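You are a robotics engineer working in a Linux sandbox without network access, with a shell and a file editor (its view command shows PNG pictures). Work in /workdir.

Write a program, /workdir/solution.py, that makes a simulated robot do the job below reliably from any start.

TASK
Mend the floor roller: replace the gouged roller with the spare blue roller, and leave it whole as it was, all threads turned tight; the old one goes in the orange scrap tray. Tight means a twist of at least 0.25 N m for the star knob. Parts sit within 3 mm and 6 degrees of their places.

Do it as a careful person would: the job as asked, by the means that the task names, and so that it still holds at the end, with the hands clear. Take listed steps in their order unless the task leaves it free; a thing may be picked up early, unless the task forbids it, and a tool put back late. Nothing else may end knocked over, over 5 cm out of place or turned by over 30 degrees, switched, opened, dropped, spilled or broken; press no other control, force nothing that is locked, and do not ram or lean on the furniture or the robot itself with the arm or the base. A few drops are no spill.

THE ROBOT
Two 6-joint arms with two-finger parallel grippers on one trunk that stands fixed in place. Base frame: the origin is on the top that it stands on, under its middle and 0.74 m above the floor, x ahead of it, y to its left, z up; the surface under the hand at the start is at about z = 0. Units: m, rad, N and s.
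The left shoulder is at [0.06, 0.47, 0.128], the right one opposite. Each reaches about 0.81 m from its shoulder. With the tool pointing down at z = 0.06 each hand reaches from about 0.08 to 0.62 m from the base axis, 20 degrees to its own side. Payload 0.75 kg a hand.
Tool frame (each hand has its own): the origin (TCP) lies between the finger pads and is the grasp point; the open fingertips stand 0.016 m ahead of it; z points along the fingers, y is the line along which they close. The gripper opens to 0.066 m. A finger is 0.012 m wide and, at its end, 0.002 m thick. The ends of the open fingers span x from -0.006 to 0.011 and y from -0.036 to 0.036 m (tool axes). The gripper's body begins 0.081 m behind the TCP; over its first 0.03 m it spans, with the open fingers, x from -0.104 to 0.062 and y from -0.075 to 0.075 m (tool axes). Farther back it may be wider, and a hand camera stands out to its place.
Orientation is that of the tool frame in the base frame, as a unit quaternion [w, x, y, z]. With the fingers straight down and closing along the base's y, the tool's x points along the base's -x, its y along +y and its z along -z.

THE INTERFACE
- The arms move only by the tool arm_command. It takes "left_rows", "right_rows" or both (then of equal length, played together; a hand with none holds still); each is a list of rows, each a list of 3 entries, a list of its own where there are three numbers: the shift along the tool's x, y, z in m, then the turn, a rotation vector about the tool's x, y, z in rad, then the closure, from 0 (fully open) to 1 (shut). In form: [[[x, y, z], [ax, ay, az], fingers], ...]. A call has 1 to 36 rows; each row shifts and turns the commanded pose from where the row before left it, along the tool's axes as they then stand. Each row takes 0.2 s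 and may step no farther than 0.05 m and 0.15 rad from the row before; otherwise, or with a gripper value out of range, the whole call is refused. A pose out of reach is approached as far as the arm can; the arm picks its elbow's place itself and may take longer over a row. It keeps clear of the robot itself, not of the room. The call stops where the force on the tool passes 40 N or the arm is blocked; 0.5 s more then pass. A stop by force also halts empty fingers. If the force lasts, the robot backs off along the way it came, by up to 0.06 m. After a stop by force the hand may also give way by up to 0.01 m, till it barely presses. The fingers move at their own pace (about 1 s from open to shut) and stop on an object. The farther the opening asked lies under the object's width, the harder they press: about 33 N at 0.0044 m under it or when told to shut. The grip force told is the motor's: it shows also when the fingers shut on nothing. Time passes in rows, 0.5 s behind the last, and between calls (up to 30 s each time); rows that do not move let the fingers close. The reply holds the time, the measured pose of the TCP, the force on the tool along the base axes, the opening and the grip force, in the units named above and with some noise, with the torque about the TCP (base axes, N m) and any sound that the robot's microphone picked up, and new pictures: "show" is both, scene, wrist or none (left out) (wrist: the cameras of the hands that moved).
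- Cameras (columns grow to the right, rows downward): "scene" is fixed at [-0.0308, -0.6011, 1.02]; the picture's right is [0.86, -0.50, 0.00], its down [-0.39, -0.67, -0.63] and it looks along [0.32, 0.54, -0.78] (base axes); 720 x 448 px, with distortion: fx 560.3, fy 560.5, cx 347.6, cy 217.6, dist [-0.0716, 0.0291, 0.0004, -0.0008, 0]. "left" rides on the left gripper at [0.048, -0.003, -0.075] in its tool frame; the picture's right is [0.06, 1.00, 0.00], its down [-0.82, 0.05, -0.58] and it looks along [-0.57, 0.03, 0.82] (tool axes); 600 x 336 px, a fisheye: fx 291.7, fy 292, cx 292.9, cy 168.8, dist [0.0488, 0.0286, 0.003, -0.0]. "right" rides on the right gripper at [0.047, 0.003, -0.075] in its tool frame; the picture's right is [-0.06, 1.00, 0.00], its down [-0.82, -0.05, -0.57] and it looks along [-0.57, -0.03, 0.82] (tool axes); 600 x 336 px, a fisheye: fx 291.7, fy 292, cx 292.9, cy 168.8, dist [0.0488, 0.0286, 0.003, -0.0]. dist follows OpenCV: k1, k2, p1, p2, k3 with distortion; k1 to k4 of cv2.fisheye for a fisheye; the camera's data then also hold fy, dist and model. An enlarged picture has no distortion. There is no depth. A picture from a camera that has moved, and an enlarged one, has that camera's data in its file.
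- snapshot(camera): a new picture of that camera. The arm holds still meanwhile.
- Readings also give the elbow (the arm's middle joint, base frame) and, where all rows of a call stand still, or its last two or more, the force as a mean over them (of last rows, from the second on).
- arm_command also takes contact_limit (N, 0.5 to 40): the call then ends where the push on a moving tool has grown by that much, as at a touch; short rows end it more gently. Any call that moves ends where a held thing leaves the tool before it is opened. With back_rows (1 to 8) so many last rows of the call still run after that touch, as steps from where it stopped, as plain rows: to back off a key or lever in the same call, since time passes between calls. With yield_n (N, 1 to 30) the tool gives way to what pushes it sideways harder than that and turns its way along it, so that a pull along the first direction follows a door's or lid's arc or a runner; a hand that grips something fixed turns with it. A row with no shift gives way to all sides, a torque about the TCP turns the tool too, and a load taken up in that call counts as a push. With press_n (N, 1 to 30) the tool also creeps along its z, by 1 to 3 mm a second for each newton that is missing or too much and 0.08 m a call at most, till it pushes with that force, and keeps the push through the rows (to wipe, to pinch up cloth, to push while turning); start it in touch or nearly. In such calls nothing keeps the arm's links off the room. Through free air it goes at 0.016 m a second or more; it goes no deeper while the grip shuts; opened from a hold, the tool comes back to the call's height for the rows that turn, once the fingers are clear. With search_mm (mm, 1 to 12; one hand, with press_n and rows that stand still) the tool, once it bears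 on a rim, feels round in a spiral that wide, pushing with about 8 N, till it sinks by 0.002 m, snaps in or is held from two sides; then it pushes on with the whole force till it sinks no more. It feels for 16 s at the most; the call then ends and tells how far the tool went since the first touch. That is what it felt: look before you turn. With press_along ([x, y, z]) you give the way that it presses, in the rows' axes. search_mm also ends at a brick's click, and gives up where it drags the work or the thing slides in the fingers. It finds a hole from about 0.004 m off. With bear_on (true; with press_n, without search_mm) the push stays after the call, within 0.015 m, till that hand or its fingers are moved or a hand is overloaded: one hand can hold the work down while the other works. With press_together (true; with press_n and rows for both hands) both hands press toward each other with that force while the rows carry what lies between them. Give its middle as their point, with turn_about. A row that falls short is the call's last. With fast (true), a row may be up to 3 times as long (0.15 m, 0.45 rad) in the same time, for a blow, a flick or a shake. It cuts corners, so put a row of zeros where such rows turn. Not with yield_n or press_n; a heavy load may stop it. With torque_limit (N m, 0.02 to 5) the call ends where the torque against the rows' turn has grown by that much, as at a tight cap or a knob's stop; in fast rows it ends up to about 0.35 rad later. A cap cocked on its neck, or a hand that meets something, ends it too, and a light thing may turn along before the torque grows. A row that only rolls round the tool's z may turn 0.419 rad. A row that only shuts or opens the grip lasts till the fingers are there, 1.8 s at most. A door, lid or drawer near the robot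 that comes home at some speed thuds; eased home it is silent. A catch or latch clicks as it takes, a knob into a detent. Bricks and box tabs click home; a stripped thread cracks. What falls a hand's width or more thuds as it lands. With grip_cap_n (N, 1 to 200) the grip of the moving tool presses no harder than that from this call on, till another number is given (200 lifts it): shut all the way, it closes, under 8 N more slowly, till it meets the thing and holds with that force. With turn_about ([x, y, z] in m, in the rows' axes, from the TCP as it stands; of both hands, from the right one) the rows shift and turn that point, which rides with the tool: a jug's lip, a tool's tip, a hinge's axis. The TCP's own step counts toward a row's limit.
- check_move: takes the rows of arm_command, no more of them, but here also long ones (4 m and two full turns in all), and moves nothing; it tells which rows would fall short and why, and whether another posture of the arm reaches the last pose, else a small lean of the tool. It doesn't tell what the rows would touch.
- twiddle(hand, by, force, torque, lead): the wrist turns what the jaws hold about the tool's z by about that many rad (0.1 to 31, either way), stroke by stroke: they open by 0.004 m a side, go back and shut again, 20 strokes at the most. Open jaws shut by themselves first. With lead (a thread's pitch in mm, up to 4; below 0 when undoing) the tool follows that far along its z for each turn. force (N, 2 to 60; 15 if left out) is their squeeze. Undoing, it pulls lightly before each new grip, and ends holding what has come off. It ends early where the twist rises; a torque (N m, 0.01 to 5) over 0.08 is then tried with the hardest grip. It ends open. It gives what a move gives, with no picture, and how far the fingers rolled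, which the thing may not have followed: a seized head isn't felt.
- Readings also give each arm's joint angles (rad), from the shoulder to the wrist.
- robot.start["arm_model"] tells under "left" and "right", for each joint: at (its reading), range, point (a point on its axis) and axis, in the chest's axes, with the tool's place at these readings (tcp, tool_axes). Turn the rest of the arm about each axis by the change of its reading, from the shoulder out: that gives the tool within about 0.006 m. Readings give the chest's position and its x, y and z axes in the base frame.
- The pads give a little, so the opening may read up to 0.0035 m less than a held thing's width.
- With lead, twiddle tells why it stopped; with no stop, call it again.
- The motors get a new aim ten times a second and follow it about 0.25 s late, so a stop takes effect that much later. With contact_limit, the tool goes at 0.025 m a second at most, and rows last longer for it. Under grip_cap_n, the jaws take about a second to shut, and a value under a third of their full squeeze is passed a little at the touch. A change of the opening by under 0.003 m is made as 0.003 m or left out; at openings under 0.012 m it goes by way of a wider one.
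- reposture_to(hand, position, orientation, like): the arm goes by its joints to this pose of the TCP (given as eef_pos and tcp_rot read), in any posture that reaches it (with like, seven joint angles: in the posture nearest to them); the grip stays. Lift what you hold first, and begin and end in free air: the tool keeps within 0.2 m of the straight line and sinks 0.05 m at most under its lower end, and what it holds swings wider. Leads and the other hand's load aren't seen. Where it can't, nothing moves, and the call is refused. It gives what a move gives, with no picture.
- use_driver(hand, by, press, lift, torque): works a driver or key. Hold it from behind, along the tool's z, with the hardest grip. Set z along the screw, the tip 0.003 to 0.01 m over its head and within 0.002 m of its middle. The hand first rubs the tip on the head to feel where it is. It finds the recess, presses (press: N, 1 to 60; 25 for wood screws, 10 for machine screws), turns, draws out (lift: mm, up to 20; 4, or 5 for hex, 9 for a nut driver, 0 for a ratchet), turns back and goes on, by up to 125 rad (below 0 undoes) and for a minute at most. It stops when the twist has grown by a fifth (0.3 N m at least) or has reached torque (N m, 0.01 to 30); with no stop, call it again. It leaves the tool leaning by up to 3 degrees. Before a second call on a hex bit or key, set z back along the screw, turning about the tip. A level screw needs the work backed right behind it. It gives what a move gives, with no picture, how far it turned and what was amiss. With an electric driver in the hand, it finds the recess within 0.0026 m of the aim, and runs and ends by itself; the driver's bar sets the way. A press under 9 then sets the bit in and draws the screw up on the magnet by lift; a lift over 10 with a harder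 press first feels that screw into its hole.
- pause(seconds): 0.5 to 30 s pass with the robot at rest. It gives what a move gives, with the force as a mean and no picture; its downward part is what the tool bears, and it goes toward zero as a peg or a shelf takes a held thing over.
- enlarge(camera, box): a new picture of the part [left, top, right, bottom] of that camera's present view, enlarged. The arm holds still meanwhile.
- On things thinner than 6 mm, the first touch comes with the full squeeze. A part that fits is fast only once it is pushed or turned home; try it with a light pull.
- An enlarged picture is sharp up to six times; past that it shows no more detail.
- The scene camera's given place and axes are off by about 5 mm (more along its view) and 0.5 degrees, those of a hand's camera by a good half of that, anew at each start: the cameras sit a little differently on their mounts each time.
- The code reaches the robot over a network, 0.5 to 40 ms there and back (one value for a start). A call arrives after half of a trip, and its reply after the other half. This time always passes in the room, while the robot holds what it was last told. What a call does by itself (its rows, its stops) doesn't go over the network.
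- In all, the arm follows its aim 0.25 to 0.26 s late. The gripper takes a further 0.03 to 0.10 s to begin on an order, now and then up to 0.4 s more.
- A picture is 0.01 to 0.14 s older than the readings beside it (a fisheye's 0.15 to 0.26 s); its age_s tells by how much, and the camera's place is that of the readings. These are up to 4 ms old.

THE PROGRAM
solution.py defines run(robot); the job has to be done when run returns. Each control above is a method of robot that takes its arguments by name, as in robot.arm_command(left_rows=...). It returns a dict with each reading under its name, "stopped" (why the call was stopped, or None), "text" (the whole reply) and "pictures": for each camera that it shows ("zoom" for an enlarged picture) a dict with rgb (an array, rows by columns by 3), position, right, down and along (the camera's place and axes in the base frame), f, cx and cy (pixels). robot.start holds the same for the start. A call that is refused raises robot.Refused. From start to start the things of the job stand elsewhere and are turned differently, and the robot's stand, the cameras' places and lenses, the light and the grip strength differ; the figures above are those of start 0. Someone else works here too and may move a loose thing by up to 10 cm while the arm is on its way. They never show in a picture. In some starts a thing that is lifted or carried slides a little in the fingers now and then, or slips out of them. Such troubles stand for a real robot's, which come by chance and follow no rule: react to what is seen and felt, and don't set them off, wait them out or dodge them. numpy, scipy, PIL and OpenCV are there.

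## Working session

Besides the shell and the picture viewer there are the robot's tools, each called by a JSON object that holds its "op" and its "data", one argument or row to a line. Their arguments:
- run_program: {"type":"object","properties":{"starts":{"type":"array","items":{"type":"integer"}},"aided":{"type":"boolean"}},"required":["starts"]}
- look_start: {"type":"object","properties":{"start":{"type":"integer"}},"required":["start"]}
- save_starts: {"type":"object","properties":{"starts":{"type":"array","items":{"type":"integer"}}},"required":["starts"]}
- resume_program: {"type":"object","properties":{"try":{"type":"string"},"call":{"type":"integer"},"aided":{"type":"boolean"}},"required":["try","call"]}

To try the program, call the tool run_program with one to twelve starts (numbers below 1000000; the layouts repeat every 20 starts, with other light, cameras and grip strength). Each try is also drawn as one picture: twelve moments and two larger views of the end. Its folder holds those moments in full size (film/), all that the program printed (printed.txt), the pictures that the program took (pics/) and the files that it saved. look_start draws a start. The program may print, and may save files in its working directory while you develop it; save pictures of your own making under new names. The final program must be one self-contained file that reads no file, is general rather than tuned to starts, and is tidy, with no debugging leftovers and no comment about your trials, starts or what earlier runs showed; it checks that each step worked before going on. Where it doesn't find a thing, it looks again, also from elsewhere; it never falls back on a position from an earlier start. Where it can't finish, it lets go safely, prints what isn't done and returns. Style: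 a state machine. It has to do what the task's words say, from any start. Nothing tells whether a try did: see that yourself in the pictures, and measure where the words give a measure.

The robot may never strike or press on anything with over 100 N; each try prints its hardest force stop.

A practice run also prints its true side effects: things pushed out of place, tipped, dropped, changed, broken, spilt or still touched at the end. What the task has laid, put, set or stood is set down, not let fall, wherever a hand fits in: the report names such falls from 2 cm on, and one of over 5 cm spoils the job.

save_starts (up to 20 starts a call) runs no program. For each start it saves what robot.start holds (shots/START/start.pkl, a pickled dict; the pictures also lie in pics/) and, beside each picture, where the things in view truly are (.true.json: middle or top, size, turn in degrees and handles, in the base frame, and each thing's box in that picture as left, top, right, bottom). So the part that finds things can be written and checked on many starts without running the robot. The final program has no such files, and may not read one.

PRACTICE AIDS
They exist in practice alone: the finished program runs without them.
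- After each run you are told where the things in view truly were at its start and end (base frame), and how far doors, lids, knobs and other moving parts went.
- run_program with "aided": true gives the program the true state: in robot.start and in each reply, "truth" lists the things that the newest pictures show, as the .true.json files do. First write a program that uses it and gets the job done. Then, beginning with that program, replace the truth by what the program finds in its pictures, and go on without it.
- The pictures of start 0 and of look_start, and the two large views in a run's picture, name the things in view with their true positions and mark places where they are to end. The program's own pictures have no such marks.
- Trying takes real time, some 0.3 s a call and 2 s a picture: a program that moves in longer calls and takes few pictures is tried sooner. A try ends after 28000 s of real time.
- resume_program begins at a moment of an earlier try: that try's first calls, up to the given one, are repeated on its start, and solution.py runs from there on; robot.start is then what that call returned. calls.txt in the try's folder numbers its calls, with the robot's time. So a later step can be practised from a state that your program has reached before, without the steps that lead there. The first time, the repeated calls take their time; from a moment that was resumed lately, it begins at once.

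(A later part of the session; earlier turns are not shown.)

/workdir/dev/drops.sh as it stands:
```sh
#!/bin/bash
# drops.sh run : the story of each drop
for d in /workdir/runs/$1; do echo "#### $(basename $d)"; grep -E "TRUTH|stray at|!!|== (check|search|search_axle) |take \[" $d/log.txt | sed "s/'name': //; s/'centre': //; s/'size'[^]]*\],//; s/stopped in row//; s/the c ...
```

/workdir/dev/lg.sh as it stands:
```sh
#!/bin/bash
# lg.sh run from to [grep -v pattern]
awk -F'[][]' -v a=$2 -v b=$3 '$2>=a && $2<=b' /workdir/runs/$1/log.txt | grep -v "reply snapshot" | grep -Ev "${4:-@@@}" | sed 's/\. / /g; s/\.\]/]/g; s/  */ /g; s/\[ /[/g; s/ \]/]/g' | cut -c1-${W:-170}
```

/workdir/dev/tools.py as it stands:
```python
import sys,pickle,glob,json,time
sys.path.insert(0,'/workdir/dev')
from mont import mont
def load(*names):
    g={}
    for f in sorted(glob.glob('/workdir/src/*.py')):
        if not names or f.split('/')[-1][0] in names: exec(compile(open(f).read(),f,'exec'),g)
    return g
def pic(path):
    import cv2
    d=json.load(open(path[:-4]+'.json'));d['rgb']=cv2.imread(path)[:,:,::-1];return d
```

```bash
cd /workdir && W=130 dev/drops.sh 020_start11 | grep -v "take \[" | awk '!/TRUTH/ || $0!~last{print} /TRUTH/{last=substr($0,index($0,"[0."),22); gsub(/[\[\]]/,".",last)}' | head -42; W=130 dev/drops.sh 020_start15 | tail -22 | grep -v "take \[" | head -14;  dev/lg.sh 020_start19 140 160 "sync|chi2|TRUTH" | tail -22
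```

```text
#### 020_start11
[82] !! ('the left arm was stopped: injected drop at row 9 of 25')
[83] == search star knob -> table left t 180
[90] stray at [0.11 0.055] True [ 0.1134 0.0532 -0.0112] -42 tipped 0.0
[90] == check star knob -> table left t 190
[99] !! ('the side plate has not come up')
[100] TRUTH {'side plate bar', [0.271, 0.0, 0.215], 'yaw': -89.0, 'tilt': 0, 'foot_top_z': [0.211, 0.219]}
[100] !! ('the left arm was stopped: 1 (left hand): the held thing left the tool; 
[101] == search_axle side plate -> table left t 220
[113] !! ('the left arm was stopped: injected drop at row 10 of 26')
[114] TRUTH {'side plate bar', [0.191, 0.119, 0.004], 'yaw': -65.0, 'tilt': 0, 'foot_top_z': [0.0, 0.008]}
[114] == search side plate -> table left t 238
[121] stray at [0.19 0.125] True [0.1759 0.1137 0.0002] 25 tipped 0.0
[121] == check side plate -> table left t 244
[131] !! ('the left arm was stopped: injected drop at row 6 of 24')
[132] TRUTH {'blue roller', [-0.027, 0.336, 0.024], 'yaw': -26.0, 'tilt': 90, 'foot_top_z': [-0.007, 0.055]}
[132] == search outer roller -> table left t 262
[133] TRUTH {'blue roller', [-0.027, 0.336, 0.024], 'yaw': -26.0, 'tilt': 90, 'foot_top_z': [-0.007, 0.055]}
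[139] stray at [-0.035 0.345] True [-0.0232 0.3387 0.0022] 64 tipped 90
[139] == check outer roller -> table left t 271
[207] !! ('the left arm was stopped: injected drop at row 10 of 23')
[208] TRUTH {'spare blue roller', [0.339, 0.198, 0.024], 'yaw': 49.0, 'tilt': 90, 'foot_top_z': [-0.007, 0.055]}
[208] == search spare roller -> axle left t 409
[215] stray at [ 0.335 -0.155] False
[218] stray at [0.24 0.27] False
[222] stray at [ 0.34 -0.105] False
[226] stray at [0.325 0.19 ] True [0.3412 0.2 0.002 ] 139 tipped 90
[235] !! ('the left arm was stopped: 12 (left hand): the held thing left the tool; 
[236] == search spare roller -> table left t 471
[243] stray at [0.245 0.28 ] True [0.246 0.2782 0.001 ] 0 tipped 0.0
[243] == check spare roller -> table left t 481
[363] !! ('the fingers do not get round the star knob')
[369] !! ('the fingers do not get round the star knob')
[375] !! ('the fingers do not get round the star knob')
[381] !! ('the fingers do not get round the star knob')
[387] !! ('the fingers do not get round the star knob')
[116] TRUTH {'blue roller', [0.317, 0.221, 0.029], 'yaw': -34.0, 'tilt': 0, 'foot_top_z': [0.0, 0.058]}
[116] == search outer roller -> table left t 246
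[117] TRUTH {'blue roller', [0.317, 0.221, 0.029], 'yaw': -34.0, 'tilt': 0, 'foot_top_z': [0.0, 0.058]}
[123] stray at [0.315 0.225] True [0.3279 0.2167 0.0027] 0 tipped 0.0
[123] == check outer roller -> table left t 251
[148] !! ('the left arm was stopped: injected drop at row 9 of 24')
[149] TRUTH {'gouged roller', [0.325, -0.098, 0.024], 'yaw': 17.0, 'tilt': 90, 'foot_top_z': [-0.007, 0.055]}
[149] == search gouged roller -> tray left t 302
[150] TRUTH {'gouged roller', [0.325, -0.098, 0.024], 'yaw': 17.0, 'tilt': 90, 'foot_top_z': [-0.007, 0.055]}
[156] stray at [0.295 0.22 ] False
[157] TRUTH {'gouged roller', [0.325, -0.098, 0.024], 'yaw': 17.0, 'tilt': 90, 'foot_top_z': [-0.007, 0.055]}
[159] stray at [0.325 0.14 ] False
[160] TRUTH {'gouged roller', [0.325, -0.098, 0.024], 'yaw': 17.0, 'tilt': 90, 'foot_top_z': [-0.007, 0.055]}
[162] stray at [ 0.33 -0.115] True [ 0.3305 -0.1036 0.0022] 106 tipped 90
[142] grasp r 1 t 280 [242 101 143] miss [-0.9 1 -0.4] [0 -0 0.2] lead [-3 -38 -15 -5 1 5] F [0 3 -7] Mz 0.1 t6 0.05 w 66.1 g 0
[143] grasp r 2 t 281 [242 100 138] miss [-0.5 0.2 2.6] [0 -0 0.1] lead [-3 -3 1 -11 -6 10] F [-0 3 6] Mz -0.25 t6 -0.07 w 66.1 g 0
[144] grasp r 1 t 283 [243 101 137] lead [-3 -5 -3 0 -2 4] F [-1 5 6] Mz -0.28 t6 -0.05 w 49.0 g 32
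[144] hold [-0.6 0.1 -1.6] [0.2 0.4 -0.2]
[144] == lift gouged roller -> tray right t 283 cpu 11
[145] lift r 15 t 286 [243 101 297] miss [0.3 -0 1] [0.3 -0.2 0.2] held [0.3 0.6 246] lead [-2 -1 -33 -2 12 -6] F [-2 -20 -9] Mz 0.12 t6 -0.00 w 49.0 g 33
[145] == bring gouged roller -> tray right t 286 cpu 11
[147] reply arm_command 288.5 injected drop at row 1 of 26 []
[147] travel r 24 t 288 [277 55 335] miss [-69.6 217.2 240.6] [0.7 0.8 38.6] held [32.8 -46.9 283.6] lead [0 0 0 0 0 0] F [4 23 8] Mz 0.25 t6 0.01 w 61.0 g 0
[147] !! Setback('the right arm was stopped: injected drop at row 1 of 26')
[147] == recover gouged roller -> tray right t 288 cpu 11
[148] recover r 4 t 290 [277 45 374] miss [-0.1 -9.2 19] [1.9 -0.7 -0.3] lead [0 36 -32 7 9 -10] F [-3 -19 -13] Mz 0.13 t6 0.00 w 65.5 g 0
[148] == search gouged roller -> tray right t 290 cpu 11
[150] travel r 4 t 293 [236 41 302] miss [-0.6 0.7 2.1] [0.3 0 0.1] lead [2 -34 4 -4 -3 5] F [3 22 9] Mz -0.01 t6 0.02 w 65.5 g 0
[154] travel r 7 t 296 [202 -53 200] miss [-0.9 0.1 0.5] [0.1 -0.2 -0.2] lead [-0 -31 -1 -5 3 -2] F [1 17 2] Mz 0.17 t6 0.00 w 65.5 g 0
[155] fit 37 ROLLER score 0.16 n 116 moved [-0.4 0 2.5] [-0 0.2 -0.1]
[155] fit 38 ROLLER score 0.19 n 132 moved [-0.1 -7.2 1.4] [-14 -0.4 -0.1]
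[155] fit 39 ROLLER score 0.29 n 113 moved [4.4 -1.2 3.5] [-3.9 -5.5 -0.1]
[155] fit 40 ROLLER score 0.23 n 127 moved [0 0 -0.2] [0.1 -0.4 0.1]
[155] stray at [0.25 -0.07] False
[157] travel r 16 t 302 [220 -320 370] miss [0 -0.3 0] [0.1 -0.2 -0.4] lead [-9 -6 -3 1 -8 -14] F [2 4 7] Mz 0.12 t6 0.03 w 65.5 g 0
[160] travel r 8 t 306 [170 -170 370] miss [0.2 0 0.2] [0.1 0.2 -0.1] lead [4 -1 -15 -10 2 3] F [2 -8 -8] Mz 0.24 t6 0.05 w 65.5 g 0
```

```bash
cd /workdir && ls runs/020_start11/pics | sed -n '1,200p' | tr '\n' ' ' | cut -c1-900; echo; sed -n 83,90p runs/020_start11/calls.txt | cut -c1-100; cat dev/mont.py; grep -n "def pic" -A12 dev/tools.py
```

```text
000_left.json 000_left.png 000_right.json 000_right.png 000_scene.json 000_scene.png 003_scene.json 003_scene.png 008_right.json 008_right.png 012_right.json 012_right.png 013_zoom.json 013_zoom.png 016_zoom.json 016_zoom.png 017_zoom.json 017_zoom.png 018_zoom.json 018_zoom.png 028_left.json 028_left.png 032_left.json 032_left.png 033_zoom.json 033_zoom.png 036_zoom.json 036_zoom.png 037_zoom.json 037_zoom.png 042_zoom.json 042_zoom.png 043_zoom.json 043_zoom.png 111_left.json 111_left.png 112_scene.json 112_scene.png 115_zoom.json 115_zoom.png 116_zoom.json 116_zoom.png 122_zoom.json 122_zoom.png 131_zoom.json 131_zoom.png 135_zoom.json 135_zoom.png 146_left.json 146_left.png 147_scene.json 147_scene.png 150_zoom.json 150_zoom.png 151_zoom.json 151_zoom.png 154_zoom.json 154_zoom.png 165_left.json 165_left.png 166_scene.json 166_scene.png 169_zoom.json 169_zoom.png 170_zoom.json 170_zo

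83 179.5 s arm_command
84 180.3 s reposture_to
85 186.9 s arm_command
86 186.9 s snapshot
87 187.0 s snapshot
88 187.8 s reposture_to
89 190.2 s arm_command
90 190.2 s enlarge
import cv2,numpy as np,sys,glob
def mont(ims,cols=4,w=360,h=270,out='/workdir/pics/z.png'):
    def pad(i):
        o=np.zeros((h,w,3),np.uint8);s=min(w/i.shape[1],h/i.shape[0]);i=cv2.resize(i,(int(i.shape[1]*s),int(i.shape[0]*s)),interpolation=cv2.INTER_AREA if s<1 else cv2.INTER_CUBIC);o[:i.shape[0],:i.shape[1]]=i;return o
    a=[pad(i) for i in ims]
    while len(a)%cols: a.append(np.zeros((h,w,3),np.uint8))
    cv2.imwrite(out,np.vstack([np.hstack(a[i:i+cols]) for i in range(0,len(a),cols)]))
if __name__=='__main__':
    cols,w,h=map(int,sys.argv[1:4])
    mont([cv2.imread(f) for f in sys.argv[4:]],cols,w,h)
9:def pic(path):
10-    import cv2
11-    d=json.load(open(path[:-4]+'.json'));d['rgb']=cv2.imread(path)[:,:,::-1];return d
```

```bash
cd /workdir && cat src/b_vision.py src/d_shapes.py
```

```text
# ---------------------------------------------------------------- pictures

# How a material differs from what lies round it, as weights on log(red, green, blue).
CONTRAST = {'blue': (-0.7, 0.0, 0.7), 'unblue': (0.7, 0.0, -0.7), 'bright': (0.5, 0.5, 0.5),
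            'dark': (-0.8, -0.5, -0.2), 'orange': (0.8, 0.2, -0.5), 'any': None}
LOOKS = list(CONTRAST)


class View:
    """A picture with its lens."""

    def __init__(self, picture):
        self.rgb = np.asarray(picture['rgb'])
        self.size = np.array(self.rgb.shape[1::-1])
        self.told = pose(picture['position'],
                         Rotation.from_matrix(np.column_stack([picture[k] for k in ('right', 'down', 'along')])).as_matrix())
        self.focal = np.array([picture['f'], picture.get('fy', picture['f'])])
        self.centre = np.array([picture['cx'], picture['cy']])
        self.fisheye = picture.get('model') == 'fisheye'
        self.lens = np.asarray(picture.get('dist', np.zeros(5)), float)
        smooth = cv2.GaussianBlur(self.rgb.astype(np.float32), (0, 0), 0.9)
        self.log = np.log(smooth + 0.25 * float(np.median(smooth)) + 6)

    def project(self, points):
        """Pixels of points given in the camera's axes."""
        k = self.lens
        off = np.hypot(points[..., 0], points[..., 1]) + 1e-9
        if self.fisheye:
            a = np.minimum(np.arctan2(off, points[..., 2]), 1.6)
            radius = a * (1 + k[0] * a ** 2 + k[1] * a ** 4 + k[2] * a ** 6 + k[3] * a ** 8)
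        else:
            a = off / np.maximum(points[..., 2], 1e-4)
            near = np.minimum(a, 1.2)
            radius = a * (1 + k[0] * near ** 2 + k[1] * near ** 4)
        return self.centre + self.focal * points[..., :2] * (radius / off)[..., None]

    def rays(self, pixels):
        """Directions, in the camera's axes, of pixels."""
        flat = (np.asarray(pixels, float) - self.centre) / self.focal
        angles = np.linspace(0, 1.45, 600)
        along = np.column_stack([np.sin(angles), 0 * angles, np.cos(angles)])
        table = (self.project(along)[:, 0] - self.centre[0]) / self.focal[0]
        a = np.interp(np.linalg.norm(flat, axis=-1), table, angles)[..., None]
        return np.concatenate([unit(flat) * np.sin(a), np.cos(a)], axis=-1)

    def inside(self, pixels, margin=3):
        return np.all((pixels >= margin) & (pixels <= self.size - 1 - margin), axis=-1)

    def sample(self, pixels):
        """Log colours at pixels."""
        flat = pixels.reshape(len(pixels), -1, 2).astype(np.float32)
        out = cv2.remap(self.log, flat, None, cv2.INTER_LINEAR, borderMode=cv2.BORDER_REPLICATE)
        return out.reshape(pixels.shape[:-1] + (3,))


def contrast(step, look):
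    """How well a change of colour (inner less outer side) suits a material's edge."""
    weights = CONTRAST[look]
    if weights is None:
        grey = step.mean(axis=-1, keepdims=True)
        return np.linalg.norm(step - 0.6 * grey, axis=-1) * 1.2
    return np.maximum(step @ np.array(weights, np.float32), 0)


# ---------------------------------------------------------------- shapes

class Solid:
    """A convex solid. It hides what lies behind it; with a look, its edges are sought in pictures."""

    def __init__(self, corners, look=None, creases=False):
        self.corners = np.asarray(corners, float)
        self.look, self.creases = look, creases
        hull = ConvexHull(self.corners)
        self.planes = np.unique(hull.equations.round(6), axis=0)
        self.middle = self.corners.mean(axis=0)
        self.radius = np.linalg.norm(self.corners - self.middle, axis=1).max()
        face, side = np.nonzero(hull.neighbors > np.arange(len(hull.simplices))[:, None])
        ends = np.column_stack([hull.simplices[face, (side + 1) % 3], hull.simplices[face, (side + 2) % 3]])
        normals = np.stack([hull.equations[face, :3], hull.equations[hull.neighbors[face, side], :3]], axis=1)
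        bend = np.sum(normals[:, 0] * normals[:, 1], axis=1)
        real = bend < 0.99999
        self.ends, self.normals, self.sharp = self.corners[ends[real]], normals[real], bend[real] < 0.3

    def edges(self, eye):
        """Its visible edges: their ends, the way out of the solid, and their look."""
        front = np.einsum('nij,nj->ni', self.normals, eye - self.ends[:, 0]) > 0
        outline = front[:, 0] != front[:, 1]
        found = [(self.ends[outline], self.normals[outline].sum(axis=1), self.look)]
        if self.creases:
            crease = front.all(axis=1) & self.sharp
            found.append((self.ends[crease], self.normals[crease, 0] - self.normals[crease, 1], 'any'))
        return found

    def hides(self, eye, points, grow=-0.2 * MM):
        way = points - eye
        reach = np.clip(way @ (self.middle - eye) / np.sum(way * way, axis=1), 0, 1)
        near = np.linalg.norm(eye + way * reach[:, None] - self.middle, axis=1) < self.radius + abs(grow)
        hidden = np.zeros(len(points), bool)
        if near.any():
            rate = way[near] @ self.planes[:, :3].T
            rate[np.abs(rate) < 1e-12] = 1e-12
            cross = (grow - self.planes[:, 3] - self.planes[:, :3] @ eye) / rate
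            enter = np.where(rate < 0, cross, 0).max(axis=1)
            leave = np.where(rate > 0, cross, 1).min(axis=1)
            hidden[near] = enter < np.minimum(leave, 1)
        return hidden


class Mark:
    """A closed line on an upper face, such as the rim of a hole; its look is that of its inner side."""

    def __init__(self, points, look):
        self.corners = np.asarray(points, float)
        self.look = look
        self.ends = np.stack([self.corners, np.roll(self.corners, -1, axis=0)], axis=1)

    def edges(self, eye):
        count = len(self.ends) if eye[2] > self.corners[0, 2] else 0
        outward = self.ends.mean(axis=1) - self.corners.mean(axis=0)
        return [(self.ends[:count], unit(outward[:count]), self.look)]

    def hides(self, eye, points, grow=0.0):
        return np.zeros(len(points), bool)


def ring(radius, z, x=0.0, y=0.0, count=40):
    a = np.linspace(0, 2 * math.pi, count, endpoint=False)
    return np.column_stack([x + radius * np.cos(a), y + radius * np.sin(a), np.full(count, z)])


def cylinder(radius, low, high, chamfer=0.0, x=0.0, count=40):
    rings = [(radius, low + chamfer), (radius, high - chamfer)]
    if chamfer:
        rings += [(radius - chamfer, low), (radius - chamfer, high)]
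    return np.vstack([ring(r, z, x, 0.0, count) for r, z in rings])


def block(xs, ys, zs):
    return np.array([[x, y, z] for x in xs for y in ys for z in zs])


# ---------------------------------------------------------------- fitting a shape to a picture

class Outline:
    """Points along the edges of a shape that a camera should see, with the shape at `frame` in its axes.

    `others` lists (shape, frame in the camera's axes, margin) for what else may hide it."""

    def __init__(self, view, shape, frame, others=(), spacing=5.0):
        eye = inverse(frame)[:3, 3]
        found = [(ends, out, look, index) for index, solid in enumerate(shape) if solid.look
                 for ends, out, look in solid.edges(eye) if len(ends)]
        ends, out = (np.concatenate([f[k] for f in found]) for k in (0, 1))
        look = np.concatenate([np.full(len(f[0]), LOOKS.index(f[2])) for f in found])
        owner = np.concatenate([np.full(len(f[0]), f[3]) for f in found])
        pieces = np.ceil(np.linalg.norm(ends[:, 1] - ends[:, 0], axis=1) / (6 * MM)).astype(int)
        edge = np.repeat(np.arange(len(ends)), pieces)
        part = np.arange(len(edge)) - np.repeat(np.cumsum(pieces) - pieces, pieces)
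        step = (ends[edge, 1] - ends[edge, 0]) / pieces[edge, None]
        begin = ends[edge, 0] + step * part[:, None]
        a, b = view.project(carry(frame, begin)), view.project(carry(frame, begin + step))
        length = np.linalg.norm(b - a, axis=1) * (view.inside(a, -40) & view.inside(b, -40))
        total = np.cumsum(length)
        at = np.arange(spacing / 2, total[-1], spacing)
        pick = np.searchsorted(total, at)
        points = begin[pick] + step[pick] * (1 - (total[pick] - at) / length[pick])[:, None]
        edge = edge[pick]
        seen = carry(frame, points)
        keep = view.inside(view.project(seen))
        for index, solid in enumerate(shape):
            test = keep & (owner[edge] != index)
            keep[test] = ~solid.hides(eye, points[test])
        for other, where, margin in others:
            back = inverse(where)
            for solid in other:
                keep[keep] = ~solid.hides(back[:3, 3], carry(back, seen[keep]), margin)
        self.view, self.points, edge = view, points[keep], edge[keep]
        self.along, self.out = unit(ends[edge, 1] - ends[edge, 0]), out[edge]
        self.look, self.owner = look[edge], owner[edge]

    def lay(self, frame):
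        """Pixels, outward normals and the pixels' derivatives by a twist of the shape."""
        seen, tiny = carry(frame, self.points), 1e-5
        pixels = self.view.project(seen)
        by_shift = np.stack([(self.view.project(seen + tiny * axis) - pixels) / tiny for axis in frame[:3, :3].T], axis=2)
        tangent = unit(np.einsum('nij,nj->ni', by_shift, self.along))
        normals = np.column_stack([-tangent[:, 1], tangent[:, 0]])
        normals *= np.where(np.einsum('ni,nij,nj->n', normals, by_shift, self.out) < 0, -1, 1)[:, None]
        return pixels, normals, np.concatenate([by_shift, np.cross(self.points[:, None], by_shift)], axis=2)

    def match(self, pixels, normals, width):
        """For each point, the offset of the likeliest edge across it, and that edge's strength (0 to 1)."""
        offsets = np.arange(-math.ceil(2.5 * width) - 2, math.ceil(2.5 * width) + 3)
        tangent = np.column_stack([normals[:, 1], -normals[:, 0]])
        line = pixels[:, None] + normals[:, None] * offsets[:, None]
        colours = sum(self.view.sample(line + tangent[:, None] * t) for t in (-2.0, 0.0, 2.0)) / 3
        steps, offsets = colours[:, :-2] - colours[:, 2:], offsets[1:-1]
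        answer = np.zeros(steps.shape[:2])
        for index in np.unique(self.look):
            answer[self.look == index] = contrast(steps[self.look == index], LOOKS[index])
        left, mid, right = answer[:, :-2], answer[:, 1:-1], answer[:, 2:]
        strength = mid ** 2 / (mid ** 2 + 0.07 ** 2) * ((mid >= left) & (mid > right))
        place = offsets[1:-1] + np.clip(0.5 * (left - right) / np.minimum(left + right - 2 * mid, -1e-6), -0.5, 0.5)
        best = np.argmax(strength * np.sqrt(mid) * np.exp(-0.5 * (place / width) ** 2), axis=1)
        rows = np.arange(len(best))
        return place[rows, best], strength[rows, best]


class Fit:
    """Where a shape was found: its frame in the camera's axes, the information (inverse covariance) of a twist of
    it, and the share of its outline that lies on edges."""

    def __init__(self, frame, information=np.zeros((6, 6)), score=0.0, count=0):
        self.frame, self.information, self.score, self.count = frame, information, score, count


def refine(view, shape, frame, prior, covariance, others=(), widths=(4, 3, 2, 1.5, 1.2, 1.2)):
    """Pulls the shape's outline from `frame` onto the picture's edges, held loosely to the prior."""
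    stiffness = np.linalg.inv(covariance)
    for turn, width in enumerate(widths):
        if turn % 2 == 0:
            outline = Outline(view, shape, frame, others)
            count = len(outline.points)
            if count < 12:
                return Fit(frame)
        pixels, normals, slopes = outline.lay(frame)
        offset, strength = outline.match(pixels, normals, width)
        rows = np.einsum('ni,nij->nj', normals, slopes)
        pull, step = difference(frame, prior), np.zeros(6)
        for _ in range(4):
            weight = strength / (1 + ((offset - rows @ step) / (0.6 * width)) ** 2) ** 2
            information = (rows.T * weight) @ rows * min(1.0, 80 / count) / 0.6 ** 2
            step = np.linalg.solve(information + stiffness,
                                   (rows.T * weight) @ offset * min(1.0, 80 / count) / 0.6 ** 2 + stiffness @ pull)
        frame = frame @ nudge(step)
    score = float(np.mean(strength * np.exp(-0.5 * ((offset - rows @ step) / 1.2) ** 2)))
    return Fit(frame, information, score, count)


def edge_maps(view, looks, reach):
    """Edge strength by look and direction (16 of them), smeared over `reach` pixels, at half size."""
    small = cv2.resize(view.log, None, fx=0.5, fy=0.5, interpolation=cv2.INTER_AREA)
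    dx, dy = (cv2.Sobel(small, cv2.CV_32F, *order, scale=0.25) for order in ((1, 0), (0, 1)))
    size = max(1, round(reach / 2))
    disc = cv2.getStructuringElement(cv2.MORPH_ELLIPSE, (2 * size + 1,) * 2)
    maps = np.zeros((len(LOOKS), 16) + small.shape[:2], np.float32)
    for index in looks:
        answers = np.stack([contrast(-dx * math.cos(a) - dy * math.sin(a), LOOKS[index])
                            for a in np.arange(16) * math.pi / 8])
        answers *= (answers / (answers.max(axis=0) + 1e-6)) ** 8
        for direction, answer in enumerate(answers):
            strength = (answer ** 2 / (answer ** 2 + 0.12 ** 2)).astype(np.float32)
            maps[index, direction] = cv2.GaussianBlur(cv2.dilate(strength, disc), (0, 0), 0.7 * size)
    return maps


def locate(view, shape, prior, covariance, others=()):
    """Finds a shape whose frame in the camera's axes is known as roughly as `covariance` says."""
    outline = Outline(view, shape, prior, others)
    if len(outline.points) < 12:
        return Fit(prior)
    slopes = outline.lay(prior)[2]
    blur = math.sqrt(np.mean(np.einsum('nij,jk,nik->n', slopes, covariance, slopes)))
    guesses = [prior]
    if blur > 3:
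        outline = Outline(view, shape, prior, others, spacing=5.0 * max(1, len(outline.points) / 160))
        pixels, normals, slopes = outline.lay(prior)
        direction = np.round(np.arctan2(normals[:, 1], normals[:, 0]) * 8 / math.pi).astype(int) % 16
        maps = edge_maps(view, np.unique(outline.look), np.clip(blur / 8, 2, 5))
        slopes, root = slopes.reshape(-1, 6).astype(np.float32), np.linalg.cholesky(covariance)
        chance = np.random.default_rng(0)

        def rate(draws):
            moved = ((pixels.astype(np.float32).ravel() + (draws @ root.T).astype(np.float32) @ slopes.T) / 2).astype(int)
            u, v = np.clip(moved[:, 0::2], 0, maps.shape[3] - 1), np.clip(moved[:, 1::2], 0, maps.shape[2] - 1)
            return maps[outline.look, direction, v, u].mean(axis=1) - 0.002 * np.sum(draws ** 2, axis=1)

        draws = chance.normal(size=(int(np.clip(150 * blur, 1000, 8000)), 6)) * 1.2
        draws = draws[np.argsort(-rate(draws))[:16]]
        for scale in np.geomspace(0.5, min(0.1, 2 / blur), 7):
            trials = draws[:, None] + chance.normal(size=(len(draws), 80, 6)) * scale
            trials[:, 0] = draws
            marks = rate(trials.reshape(-1, 6)).reshape(len(draws), -1)
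            draws = trials[np.arange(len(draws)), marks.argmax(axis=1)]
        twists = []
        for twist in draws[np.argsort(-marks.max(axis=1))] @ root.T:
            if len(twists) < 3 and all(np.abs(slopes @ (twist - t)).mean() > 2 for t in twists):
                twists.append(twist)
        guesses += [prior @ nudge(twist) for twist in twists]
    fits = [refine(view, shape, guess, prior, covariance, others) for guess in guesses]
    return max(fits, key=SCORE)


# ---------------------------------------------------------------- the shapes of the work (m)

def knob_ring(z, inset=0.0):
    a = np.linspace(0, 2 * math.pi, 48, endpoint=False)
    radius = 0.0188 + 0.0012 * np.cos(6 * a) - inset
    return np.column_stack([radius * np.cos(a), radius * np.sin(a), np.full(48, z)])


def lying(points, z):
    """Turns an upright cylinder so that it lies along x at height z."""
    return points[:, ::-1] + [0, 0, z]


def moved(shape, frame, seen=True):
    """A copy of a shape at another place; one that is not seen only hides."""
    return [Solid(carry(frame, s.corners), s.look if seen else None, s.creases) if isinstance(s, Solid)
            else Mark(carry(frame, s.corners), s.look if seen else None) for s in shape]


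PIN_X, BOARD_TOP, POST_TOP, PIN_TOP, STUD_TOP = 0.042, 0.0116, 0.211, 0.221, 0.230
TRAY, TRAY_FLOOR, TRAY_RIM = (-0.075, 0.075, 0.06, 0.0), 0.004, 0.03

# Loose parts have their origin under the middle of the hole that takes the axle.
ROLLER = [Solid(cylinder(0.025, 0, 0.058, 0.002), 'blue'), Mark(ring(0.0068, 0.058, count=24), 'dark')]
SPACER = [Solid(cylinder(0.019, 0, 0.008, 0.0005), 'bright'), Mark(ring(0.0068, 0.008, count=24), 'any')]
PLATE = [Solid(block((-0.016, 0.058), (-0.016, 0.016), (0, 0.008)), 'any', True),
         Mark(ring(0.0046, 0.008, 0.0, count=24), 'any'), Mark(ring(0.0046, 0.008, PIN_X, count=24), 'any')]
KNOB = [Solid(np.vstack([knob_ring(0.0114, 0.0027), knob_ring(0.0141), knob_ring(0.0253), knob_ring(0.028, 0.0027)]), 'any'),
        Solid(cylinder(0.0097, 0, 0.014, count=24), 'any')]

# The roller's frame in its wooden jig: origin on the table under the axle, x along the handle.
FRAME = [Solid(block((-0.045, 0.2), (-0.05, 0.05), (0, BOARD_TOP)), 'bright', True),
         Solid(block((-0.028, 0.05), (-0.029, 0.029), (0.011, 0.019))),
         Solid(block((0.038, 0.075), (-0.03, 0.03), (0.011, 0.052))),
         Solid(block((0.1597, 0.1803), (-0.029, 0.029), (0.011, 0.104))),
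         Solid(block((0.16, 0.18), (0.0115, 0.03), (0.011, 0.1284)), 'bright', True),
         Solid(block((0.16, 0.18), (-0.03, -0.0115), (0.011, 0.1284)), 'bright', True),
         Solid(lying(cylinder(0.011, 0.05, 0.22, count=24), 0.115), 'any'),
         Solid(lying(cylinder(0.018, 0.2, 0.315, count=16), 0.115)),
         Solid(block((0.034, 0.0577), (-0.0157, 0.0157), (0.012, POST_TOP)), 'any', True),
         Solid(cylinder(0.004, 0.21, PIN_TOP, 0.001, PIN_X, 24), 'any'),
         Solid(cylinder(0.006, 0.02, POST_TOP, 0.001, count=24), 'any'),
         Solid(cylinder(0.004, 0.209, STUD_TOP, 0.001, count=24), 'any'),
         Solid(cylinder(0.025, 0.02, 0.078, 0.002), 'blue'),
         Solid(cylinder(0.019, 0.078, 0.086, 0.0005), 'bright')]


def finger_shape(opening):
    """The two fingers in the tool's axes: the pointed ends, and the thick roots that only hide."""
    end = np.vstack([block((0.0086, -0.0011), (0, 0.0027), (0.016,)), block((0.0196, -0.0213), (0.0056, 0.0276), (-0.04,))])
    root = np.array([[x, y, z] for y in (0.003, 0.05)
                     for x, z in ((0.023, -0.03), (0.032, -0.045), (0.032, -0.07), (-0.03, -0.07), (-0.019, -0.035))])
    return [Solid((corners + [0, opening / 2, 0]) * [1, side, 1], look)
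            for side in (1, -1) for corners, look in ((end, 'any'), (root, None))]
```

```bash
cd /workdir && f(){ python3 - "$@" <<'E'
import sys,glob,re
run,kind,t=sys.argv[1:4]
calls=[l.split() for l in open(f'/workdir/runs/{run}/calls.txt') if l[0].isdigit()]
pics=sorted(glob.glob(f'/workdir/runs/{run}/pics/*.png'),key=lambda p:int(p.split('/')[-1].split('_')[0]))[3:]
shots=[int(c[0]) for c in calls if c[-1] in('snapshot','enlarge')]
print(dict(zip(shots,pics))[int(t)])
E
}; declare -f f > dev/picof.sh; python3 dev/mont.py 3 480 300 $(f 020_start1 x 141) $(f 020_start1 x 142) $(f 020_start11 x 90) $(f 020_start6 x 140) $(f 020_start6 x 141) $(f 020_start3 x 383)
```

```text
Traceback (most recent call last):
  File "<stdin>", line 6, in <module>
KeyError: 142
Traceback (most recent call last):
  File "<stdin>", line 6, in <module>
KeyError: 141
```

View /workdir/pics/z.png

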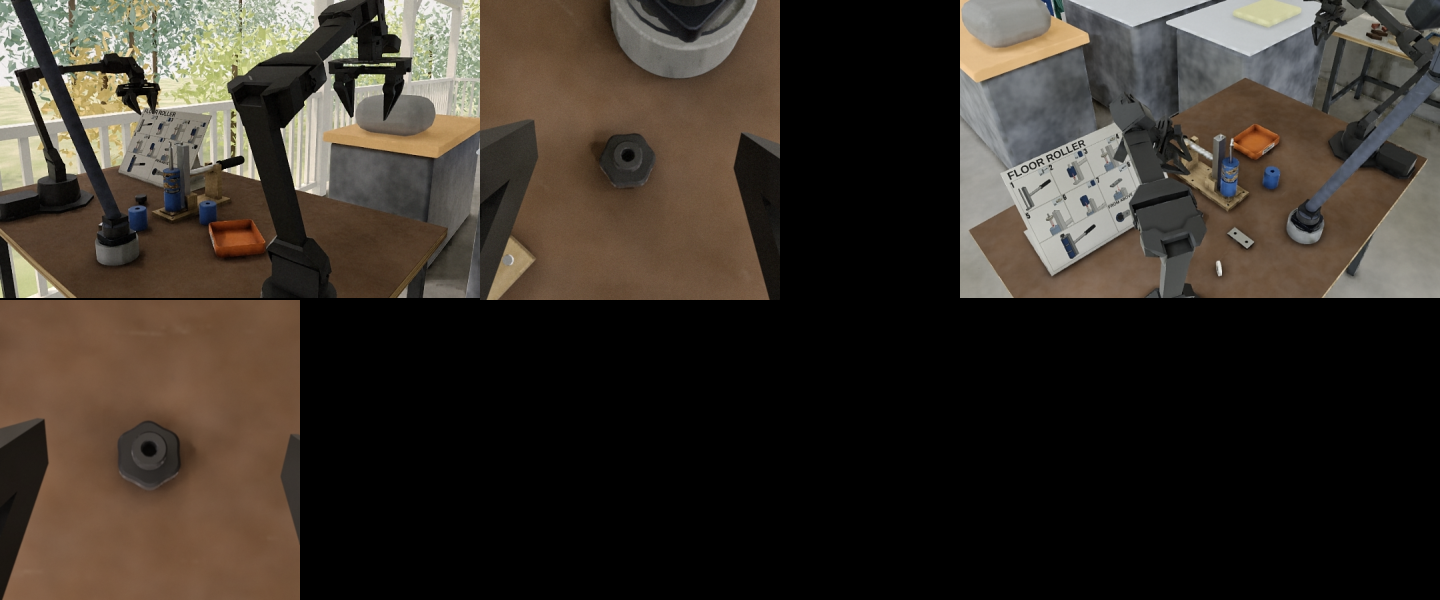

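```bash
cd /workdir && for s in 8 10 13; do grep -E "stray at|!!|take \[" runs/020_start$s/log.txt | sed "s/stopped in row//; s/the commanded pose.*//; s/(the readings.*//; s/Setback//; s/the left arm was stopped//; s/the force on the tool passed its limit//; s/  */ /g" | cut -c1-110 | awk '/!!/{on=1} on' | grep -v False | head -$([ $s = 8 ] && echo 20 || echo 7); done; grep -B1 "passed its limit" runs/020_start8/log.txt | grep -v reply | grep -v "^--" | cut -c1-60 | head -4;  grep -A1 "reply.*passed its limit" runs/020_start{8,10}/log.txt | grep -v reply | grep -v "^--" | sed 's/  */ /g'| cut -c9-190; grep -E "Setback in survey" -c runs/020_start10/printed.txt; dev/lg.sh 020_start10 14 40 "sync|chi2|travel" | head -24
```

```text
[82] !! (': injected drop at row 15 of 24')
[90] stray at [0.125 0.215] True [ 0.1353 0.2103 -0.0092] -21 tipped 0.0
[91] take [0. 0. 0.211] 0 put [0.2468 0.1545 0. ] 30 left tipped 0.0
[109] take [0. 0. 0.152] -30 put [0.045 0.135 0. ] -30 left tipped 0.0
[125] take [0. 0. 0.144] -20 put [0.23 0.275 0. ] -30 left tipped 0.0
[136] !! (': injected drop at row 14 of 29')
[144] stray at [0.255 0.235] True [0.2604 0.2357 0.0053] -0 tipped 0.0
[147] take [0. 0. 0.086] 30 put [ 0.255 -0.2775 0.004 ] -40 right tipped 0.0
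[165] take [ 0.14 -0.09 0. ] 60 put [0. 0. 0.086] 30 right tipped 0.0
[195] take [0.2606 0.2357 0.0054] -50 put [0. 0. 0.144] -20 left tipped 0.0
[223] take [ 0.0429 0.1317 -0.0005] -30 put [0. 0. 0.152] -30 left tipped 0.0
[233] !! (': injected drop at row 24 of 28')
[245] stray at [ 0.18 -0.065] True [ 0.1953 -0.0262 -0.0028] 180 tipped 90
[245] take [ 0.1953 -0.0262 -0.0028] 180 put [0.045 0.135 0. ] 180 left tipped 90
[248] !! (': 12 (left hand): at 59 N 
[280] stray at [ 0.18 -0.06] True [ 0.1904 -0.0283 -0.002 ] -0 tipped 90
[281] take [ 0.1934 -0.0289 -0.0021] -180 put [0.045 0.135 0. ] 180 left tipped 90
[284] !! (': 13 (left hand): at 56 N 
[288] take [0. 0. 0.152] -30 put [0.045 0.135 0. ] -30 left tipped 0.0
[306] take [ 0.0433 0.1335 -0.0002] -21 put [0. 0. 0.152] -30 left tipped 0.0
[11] !! ('the floor roller does not show')
[51] take [0. 0. 0.219] -60 put [0.065 0.155 0. ] -90 left tipped 0.0
[100] !! (': injected drop at row 3 of 21')
[108] stray at [0.345 0.035] True [ 0.3708 0.0758 -0.004 ] 179 tipped 54
[109] take [ 0.3713 0.0759 -0.004 ] 179 put [0.08 0.205 0. ] -150 left tipped 54
[112] !! (': 6 (left hand): at 46 N 
[113] take [ 0.3713 0.0759 -0.004 ] 179 put [0.08 0.205 0. ] -150 left tipped 54
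[80] !! (': injected drop at row 6 of 22')
[88] stray at [0.035 0.055] True [ 0.0419 0.0612 -0.0039] 118 tipped 54
[89] take [ 0.042 0.0605 -0.004 ] 119 put [0.23 0.195 0. ] 180 left tipped 54
[94] !! (": 5 (left hand): at 50 N 
[95] take [ 0.0424 0.0566 -0.0062] 108 put [0.23 0.195 0. ] 180 left tipped 54
[99] !! (": 5 (left hand): at 50 N 
[100] take [ 0.0456 0.0575 -0.007 ] 112 put [0.23 0.195 0. ] 180 left tipped 54
[246]    sync True dt 2.4 moved [-0.  1.  0.  1.  1. -2.] No
[248]   travel l 52 t 484 [170. -23. 282.] miss [ -3.4   2.7
[248]    !! Setback('the left arm was stopped: stopped in ro
[284]   travel l 52 t 567 [164. -27. 281.] miss [ -7.5   2.4
_start8/log.txt-[248] travel l 52 t 484 [170. -23. 282.] miss [ -3.4 2.7 195.8] [-4.1 -3.1 -4.2] lead [0. 0. 0. 0. 0. 0.] F [ 0. 13. -5.] Mz -0.03 t6 0.03 w 66.0 g 0
_start8/log.txt-[284] travel l 52 t 567 [164. -27. 281.] miss [ -7.5 2.4 194.1] [-3.5 -2.8 -4.6] lead [0. 0. 0. 0. 0. 0.] F [-0. 11. -4.] Mz -0.03 t6 -0.00 w 66.0 g 0
_start8/log.txt-[355] travel l 30 t 677 [394. 403. 91.] miss [ 2.1 -2.9 20.5] [-0.4 -0.2 0.4] lead [0. 0. 0. 0. 0. 0.] F [ 1. -1. -6.] Mz -0.12 t6 -0.07 w 46.2 g 0
_start8/log.txt-[424] grasp l 3 t 798 [137. 214. 19.] miss [ 0.2 -0.6 5.9] [-0.5 0.1 1. ] lead [0. 0. 0. 0. 0. 0.] F [-1. 1. -1.] Mz 0.09 t6 0.08 w 49.8 g 0
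_start8/log.txt-[430] grasp l 2 t 807 [137. 214. 19.] miss [0.4 0.3 6.2] [-0.1 -0. 0.8] lead [0. 0. 0. 0. 0. 0.] F [-1. 2. -1.] Mz 0.06 t6 0.06 w 49.9 g 0
_start8/log.txt-[438] grasp l 2 t 816 [138. 213. 19.] miss [ 0.9 -1.3 6.5] [-0.5 -0.1 0.4] lead [0. 0. 0. 0. 0. 0.] F [-1. 2. -1.] Mz 0.04 t6 0.04 w 49.9 g 0
_start8/log.txt-[453] grasp l 2 t 834 [137. 213. 19.] miss [ 0.2 -1. 6.6] [-0.8 -0. 0.6] lead [0. 0. 0. 0. 0. 0.] F [-1. 3. -1.] Mz 0.03 t6 0.02 w 49.8 g 0
_start10/log.txt-[112] travel l 42 t 231 [361. 71. 164.] miss [-0.8 -4.9 79.2] [-3.7 -1. -0.7] lead [0. 0. 0. 0. 0. 0.] F [-3. 6. -2.] Mz -0.08 t6 -0.01 w 54.0 g 0
_start10/log.txt-[115] travel l 13 t 237 [361. 72. 164.] miss [-0.1 -4.4 79.6] [-3.4 -1.3 -0.1] lead [0. 0. 0. 0. 0. 0.] F [-3. 6. -3.] Mz -0.11 t6 -0.04 w 54.0 g 0
_start10/log.txt-[118] travel l 11 t 243 [362. 72. 164.] miss [ 0.7 -3.8 79.2] [-3.4 -1.1 -0.2] lead [0. 0. 0. 0. 0. 0.] F [-5. 10. -4.] Mz -0.03 t6 0.07 w 54.0 g 0
_start10/log.txt-[121] travel l 12 t 248 [363. 70. 165.] miss [ 1.2 -6.3 80.6] [-4.5 -1.7 -0.3] lead [0. 0. 0. 0. 0. 0.] F [0. 0. 7.] Mz -0.19 t6 -0.09 w 54.0 g 0
1
[25] fit 2 fingers score 0.86 n 167 moved [-0 -0 0.1] [-0.2 0.1 -0.1]
[28] fit 3 jig score 0.69 n 447 moved [21.7 15.9 -2.8] [-1.3 2.4 2.6]
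[28] fit 4 jig score 0.69 n 450 moved [-0.1 -0 0.1] [-0 0 0]
[29] fit 5 jig score 0.64 n 972 moved [0.6 -3.1 -1.7] [-0.4 0.1 -0.1]
[29] fit 6 jig score 0.64 n 971 moved [-0 -0 0] [-0 0 0]
[30] fit 7 jig score 0.64 n 962 moved [0 -0.2 -0.1] [-0 0 -0]
[30] fit 8 jig score 0.64 n 966 moved [-0 -0 0] [-0 0 -0]
```

```bash
cd /workdir && . dev/picof.sh; dev/lg.sh 020_start8 233 245 "sync|chi2|travel|recover" | cut -c1-140 | head -14; n=$(awk '$1>233 && $NF=="enlarge"{print $1; exit}' runs/020_start8/calls.txt); m=$(awk '$1>233 && $NF=="snapshot"{print $1; exit}' runs/020_start8/calls.txt); python3 dev/mont.py 3 480 400 $(f 020_start8 x $n) $(f 020_start8 x $m) $(f 020_start8 x $((m+1)))
```

```text
[233] reply arm_command 446.6 injected drop at row 24 of 28 []
[233] !! Setback('the left arm was stopped: injected drop at row 24 of 28')
[234] TRUTH {'name': 'blue roller', 'centre': [0.157, -0.004, 0.241], 'size': [0.05, 0.048, 0.058], 'yaw': -98.0, 'tilt': 21, 'foot_top_z': 
[234] == search_axle outer roller -> axle left t 449 cpu 30
[235] TRUTH {'name': 'blue roller', 'centre': [0.157, -0.004, 0.241], 'size': [0.05, 0.048, 0.058], 'yaw': -98.0, 'tilt': 21, 'foot_top_z': 
[236] TRUTH {'name': 'blue roller', 'centre': [0.157, -0.004, 0.241], 'size': [0.05, 0.048, 0.058], 'yaw': -98.0, 'tilt': 21, 'foot_top_z': 
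[237] TRUTH {'name': 'blue roller', 'centre': [0.157, -0.004, 0.241], 'size': [0.05, 0.048, 0.058], 'yaw': -98.0, 'tilt': 21, 'foot_top_z': 
[237] fit 148 jig score 0.55 n 902 moved [-0.2 0.3 -0.4] [0.1 -0.1 -0.1]
[237] fit 149 jig score 0.55 n 904 moved [0 0 -0] [0 -0 0]
[237] fit 150 ROLLER score 0.28 n 141 moved [-0.4 1.2 -0.6] [-0.4 0.2 0]
[237] fit 151 ROLLER score 0.36 n 237 moved [-0.1 1.4 -1.4] [-1.6 0.4 -0]
[237] fit 152 ROLLER score 0.16 n 213 moved [2 -1.5 0.7] [1.2 0.4 -0]
[237] == search outer roller -> axle left t 451 cpu 31
[238] TRUTH {'name': 'blue roller', 'centre': [0.157, -0.004, 0.241], 'size': [0.05, 0.048, 0.058], 'yaw': -98.0, 'tilt': 21, 'foot_top_z': 
```

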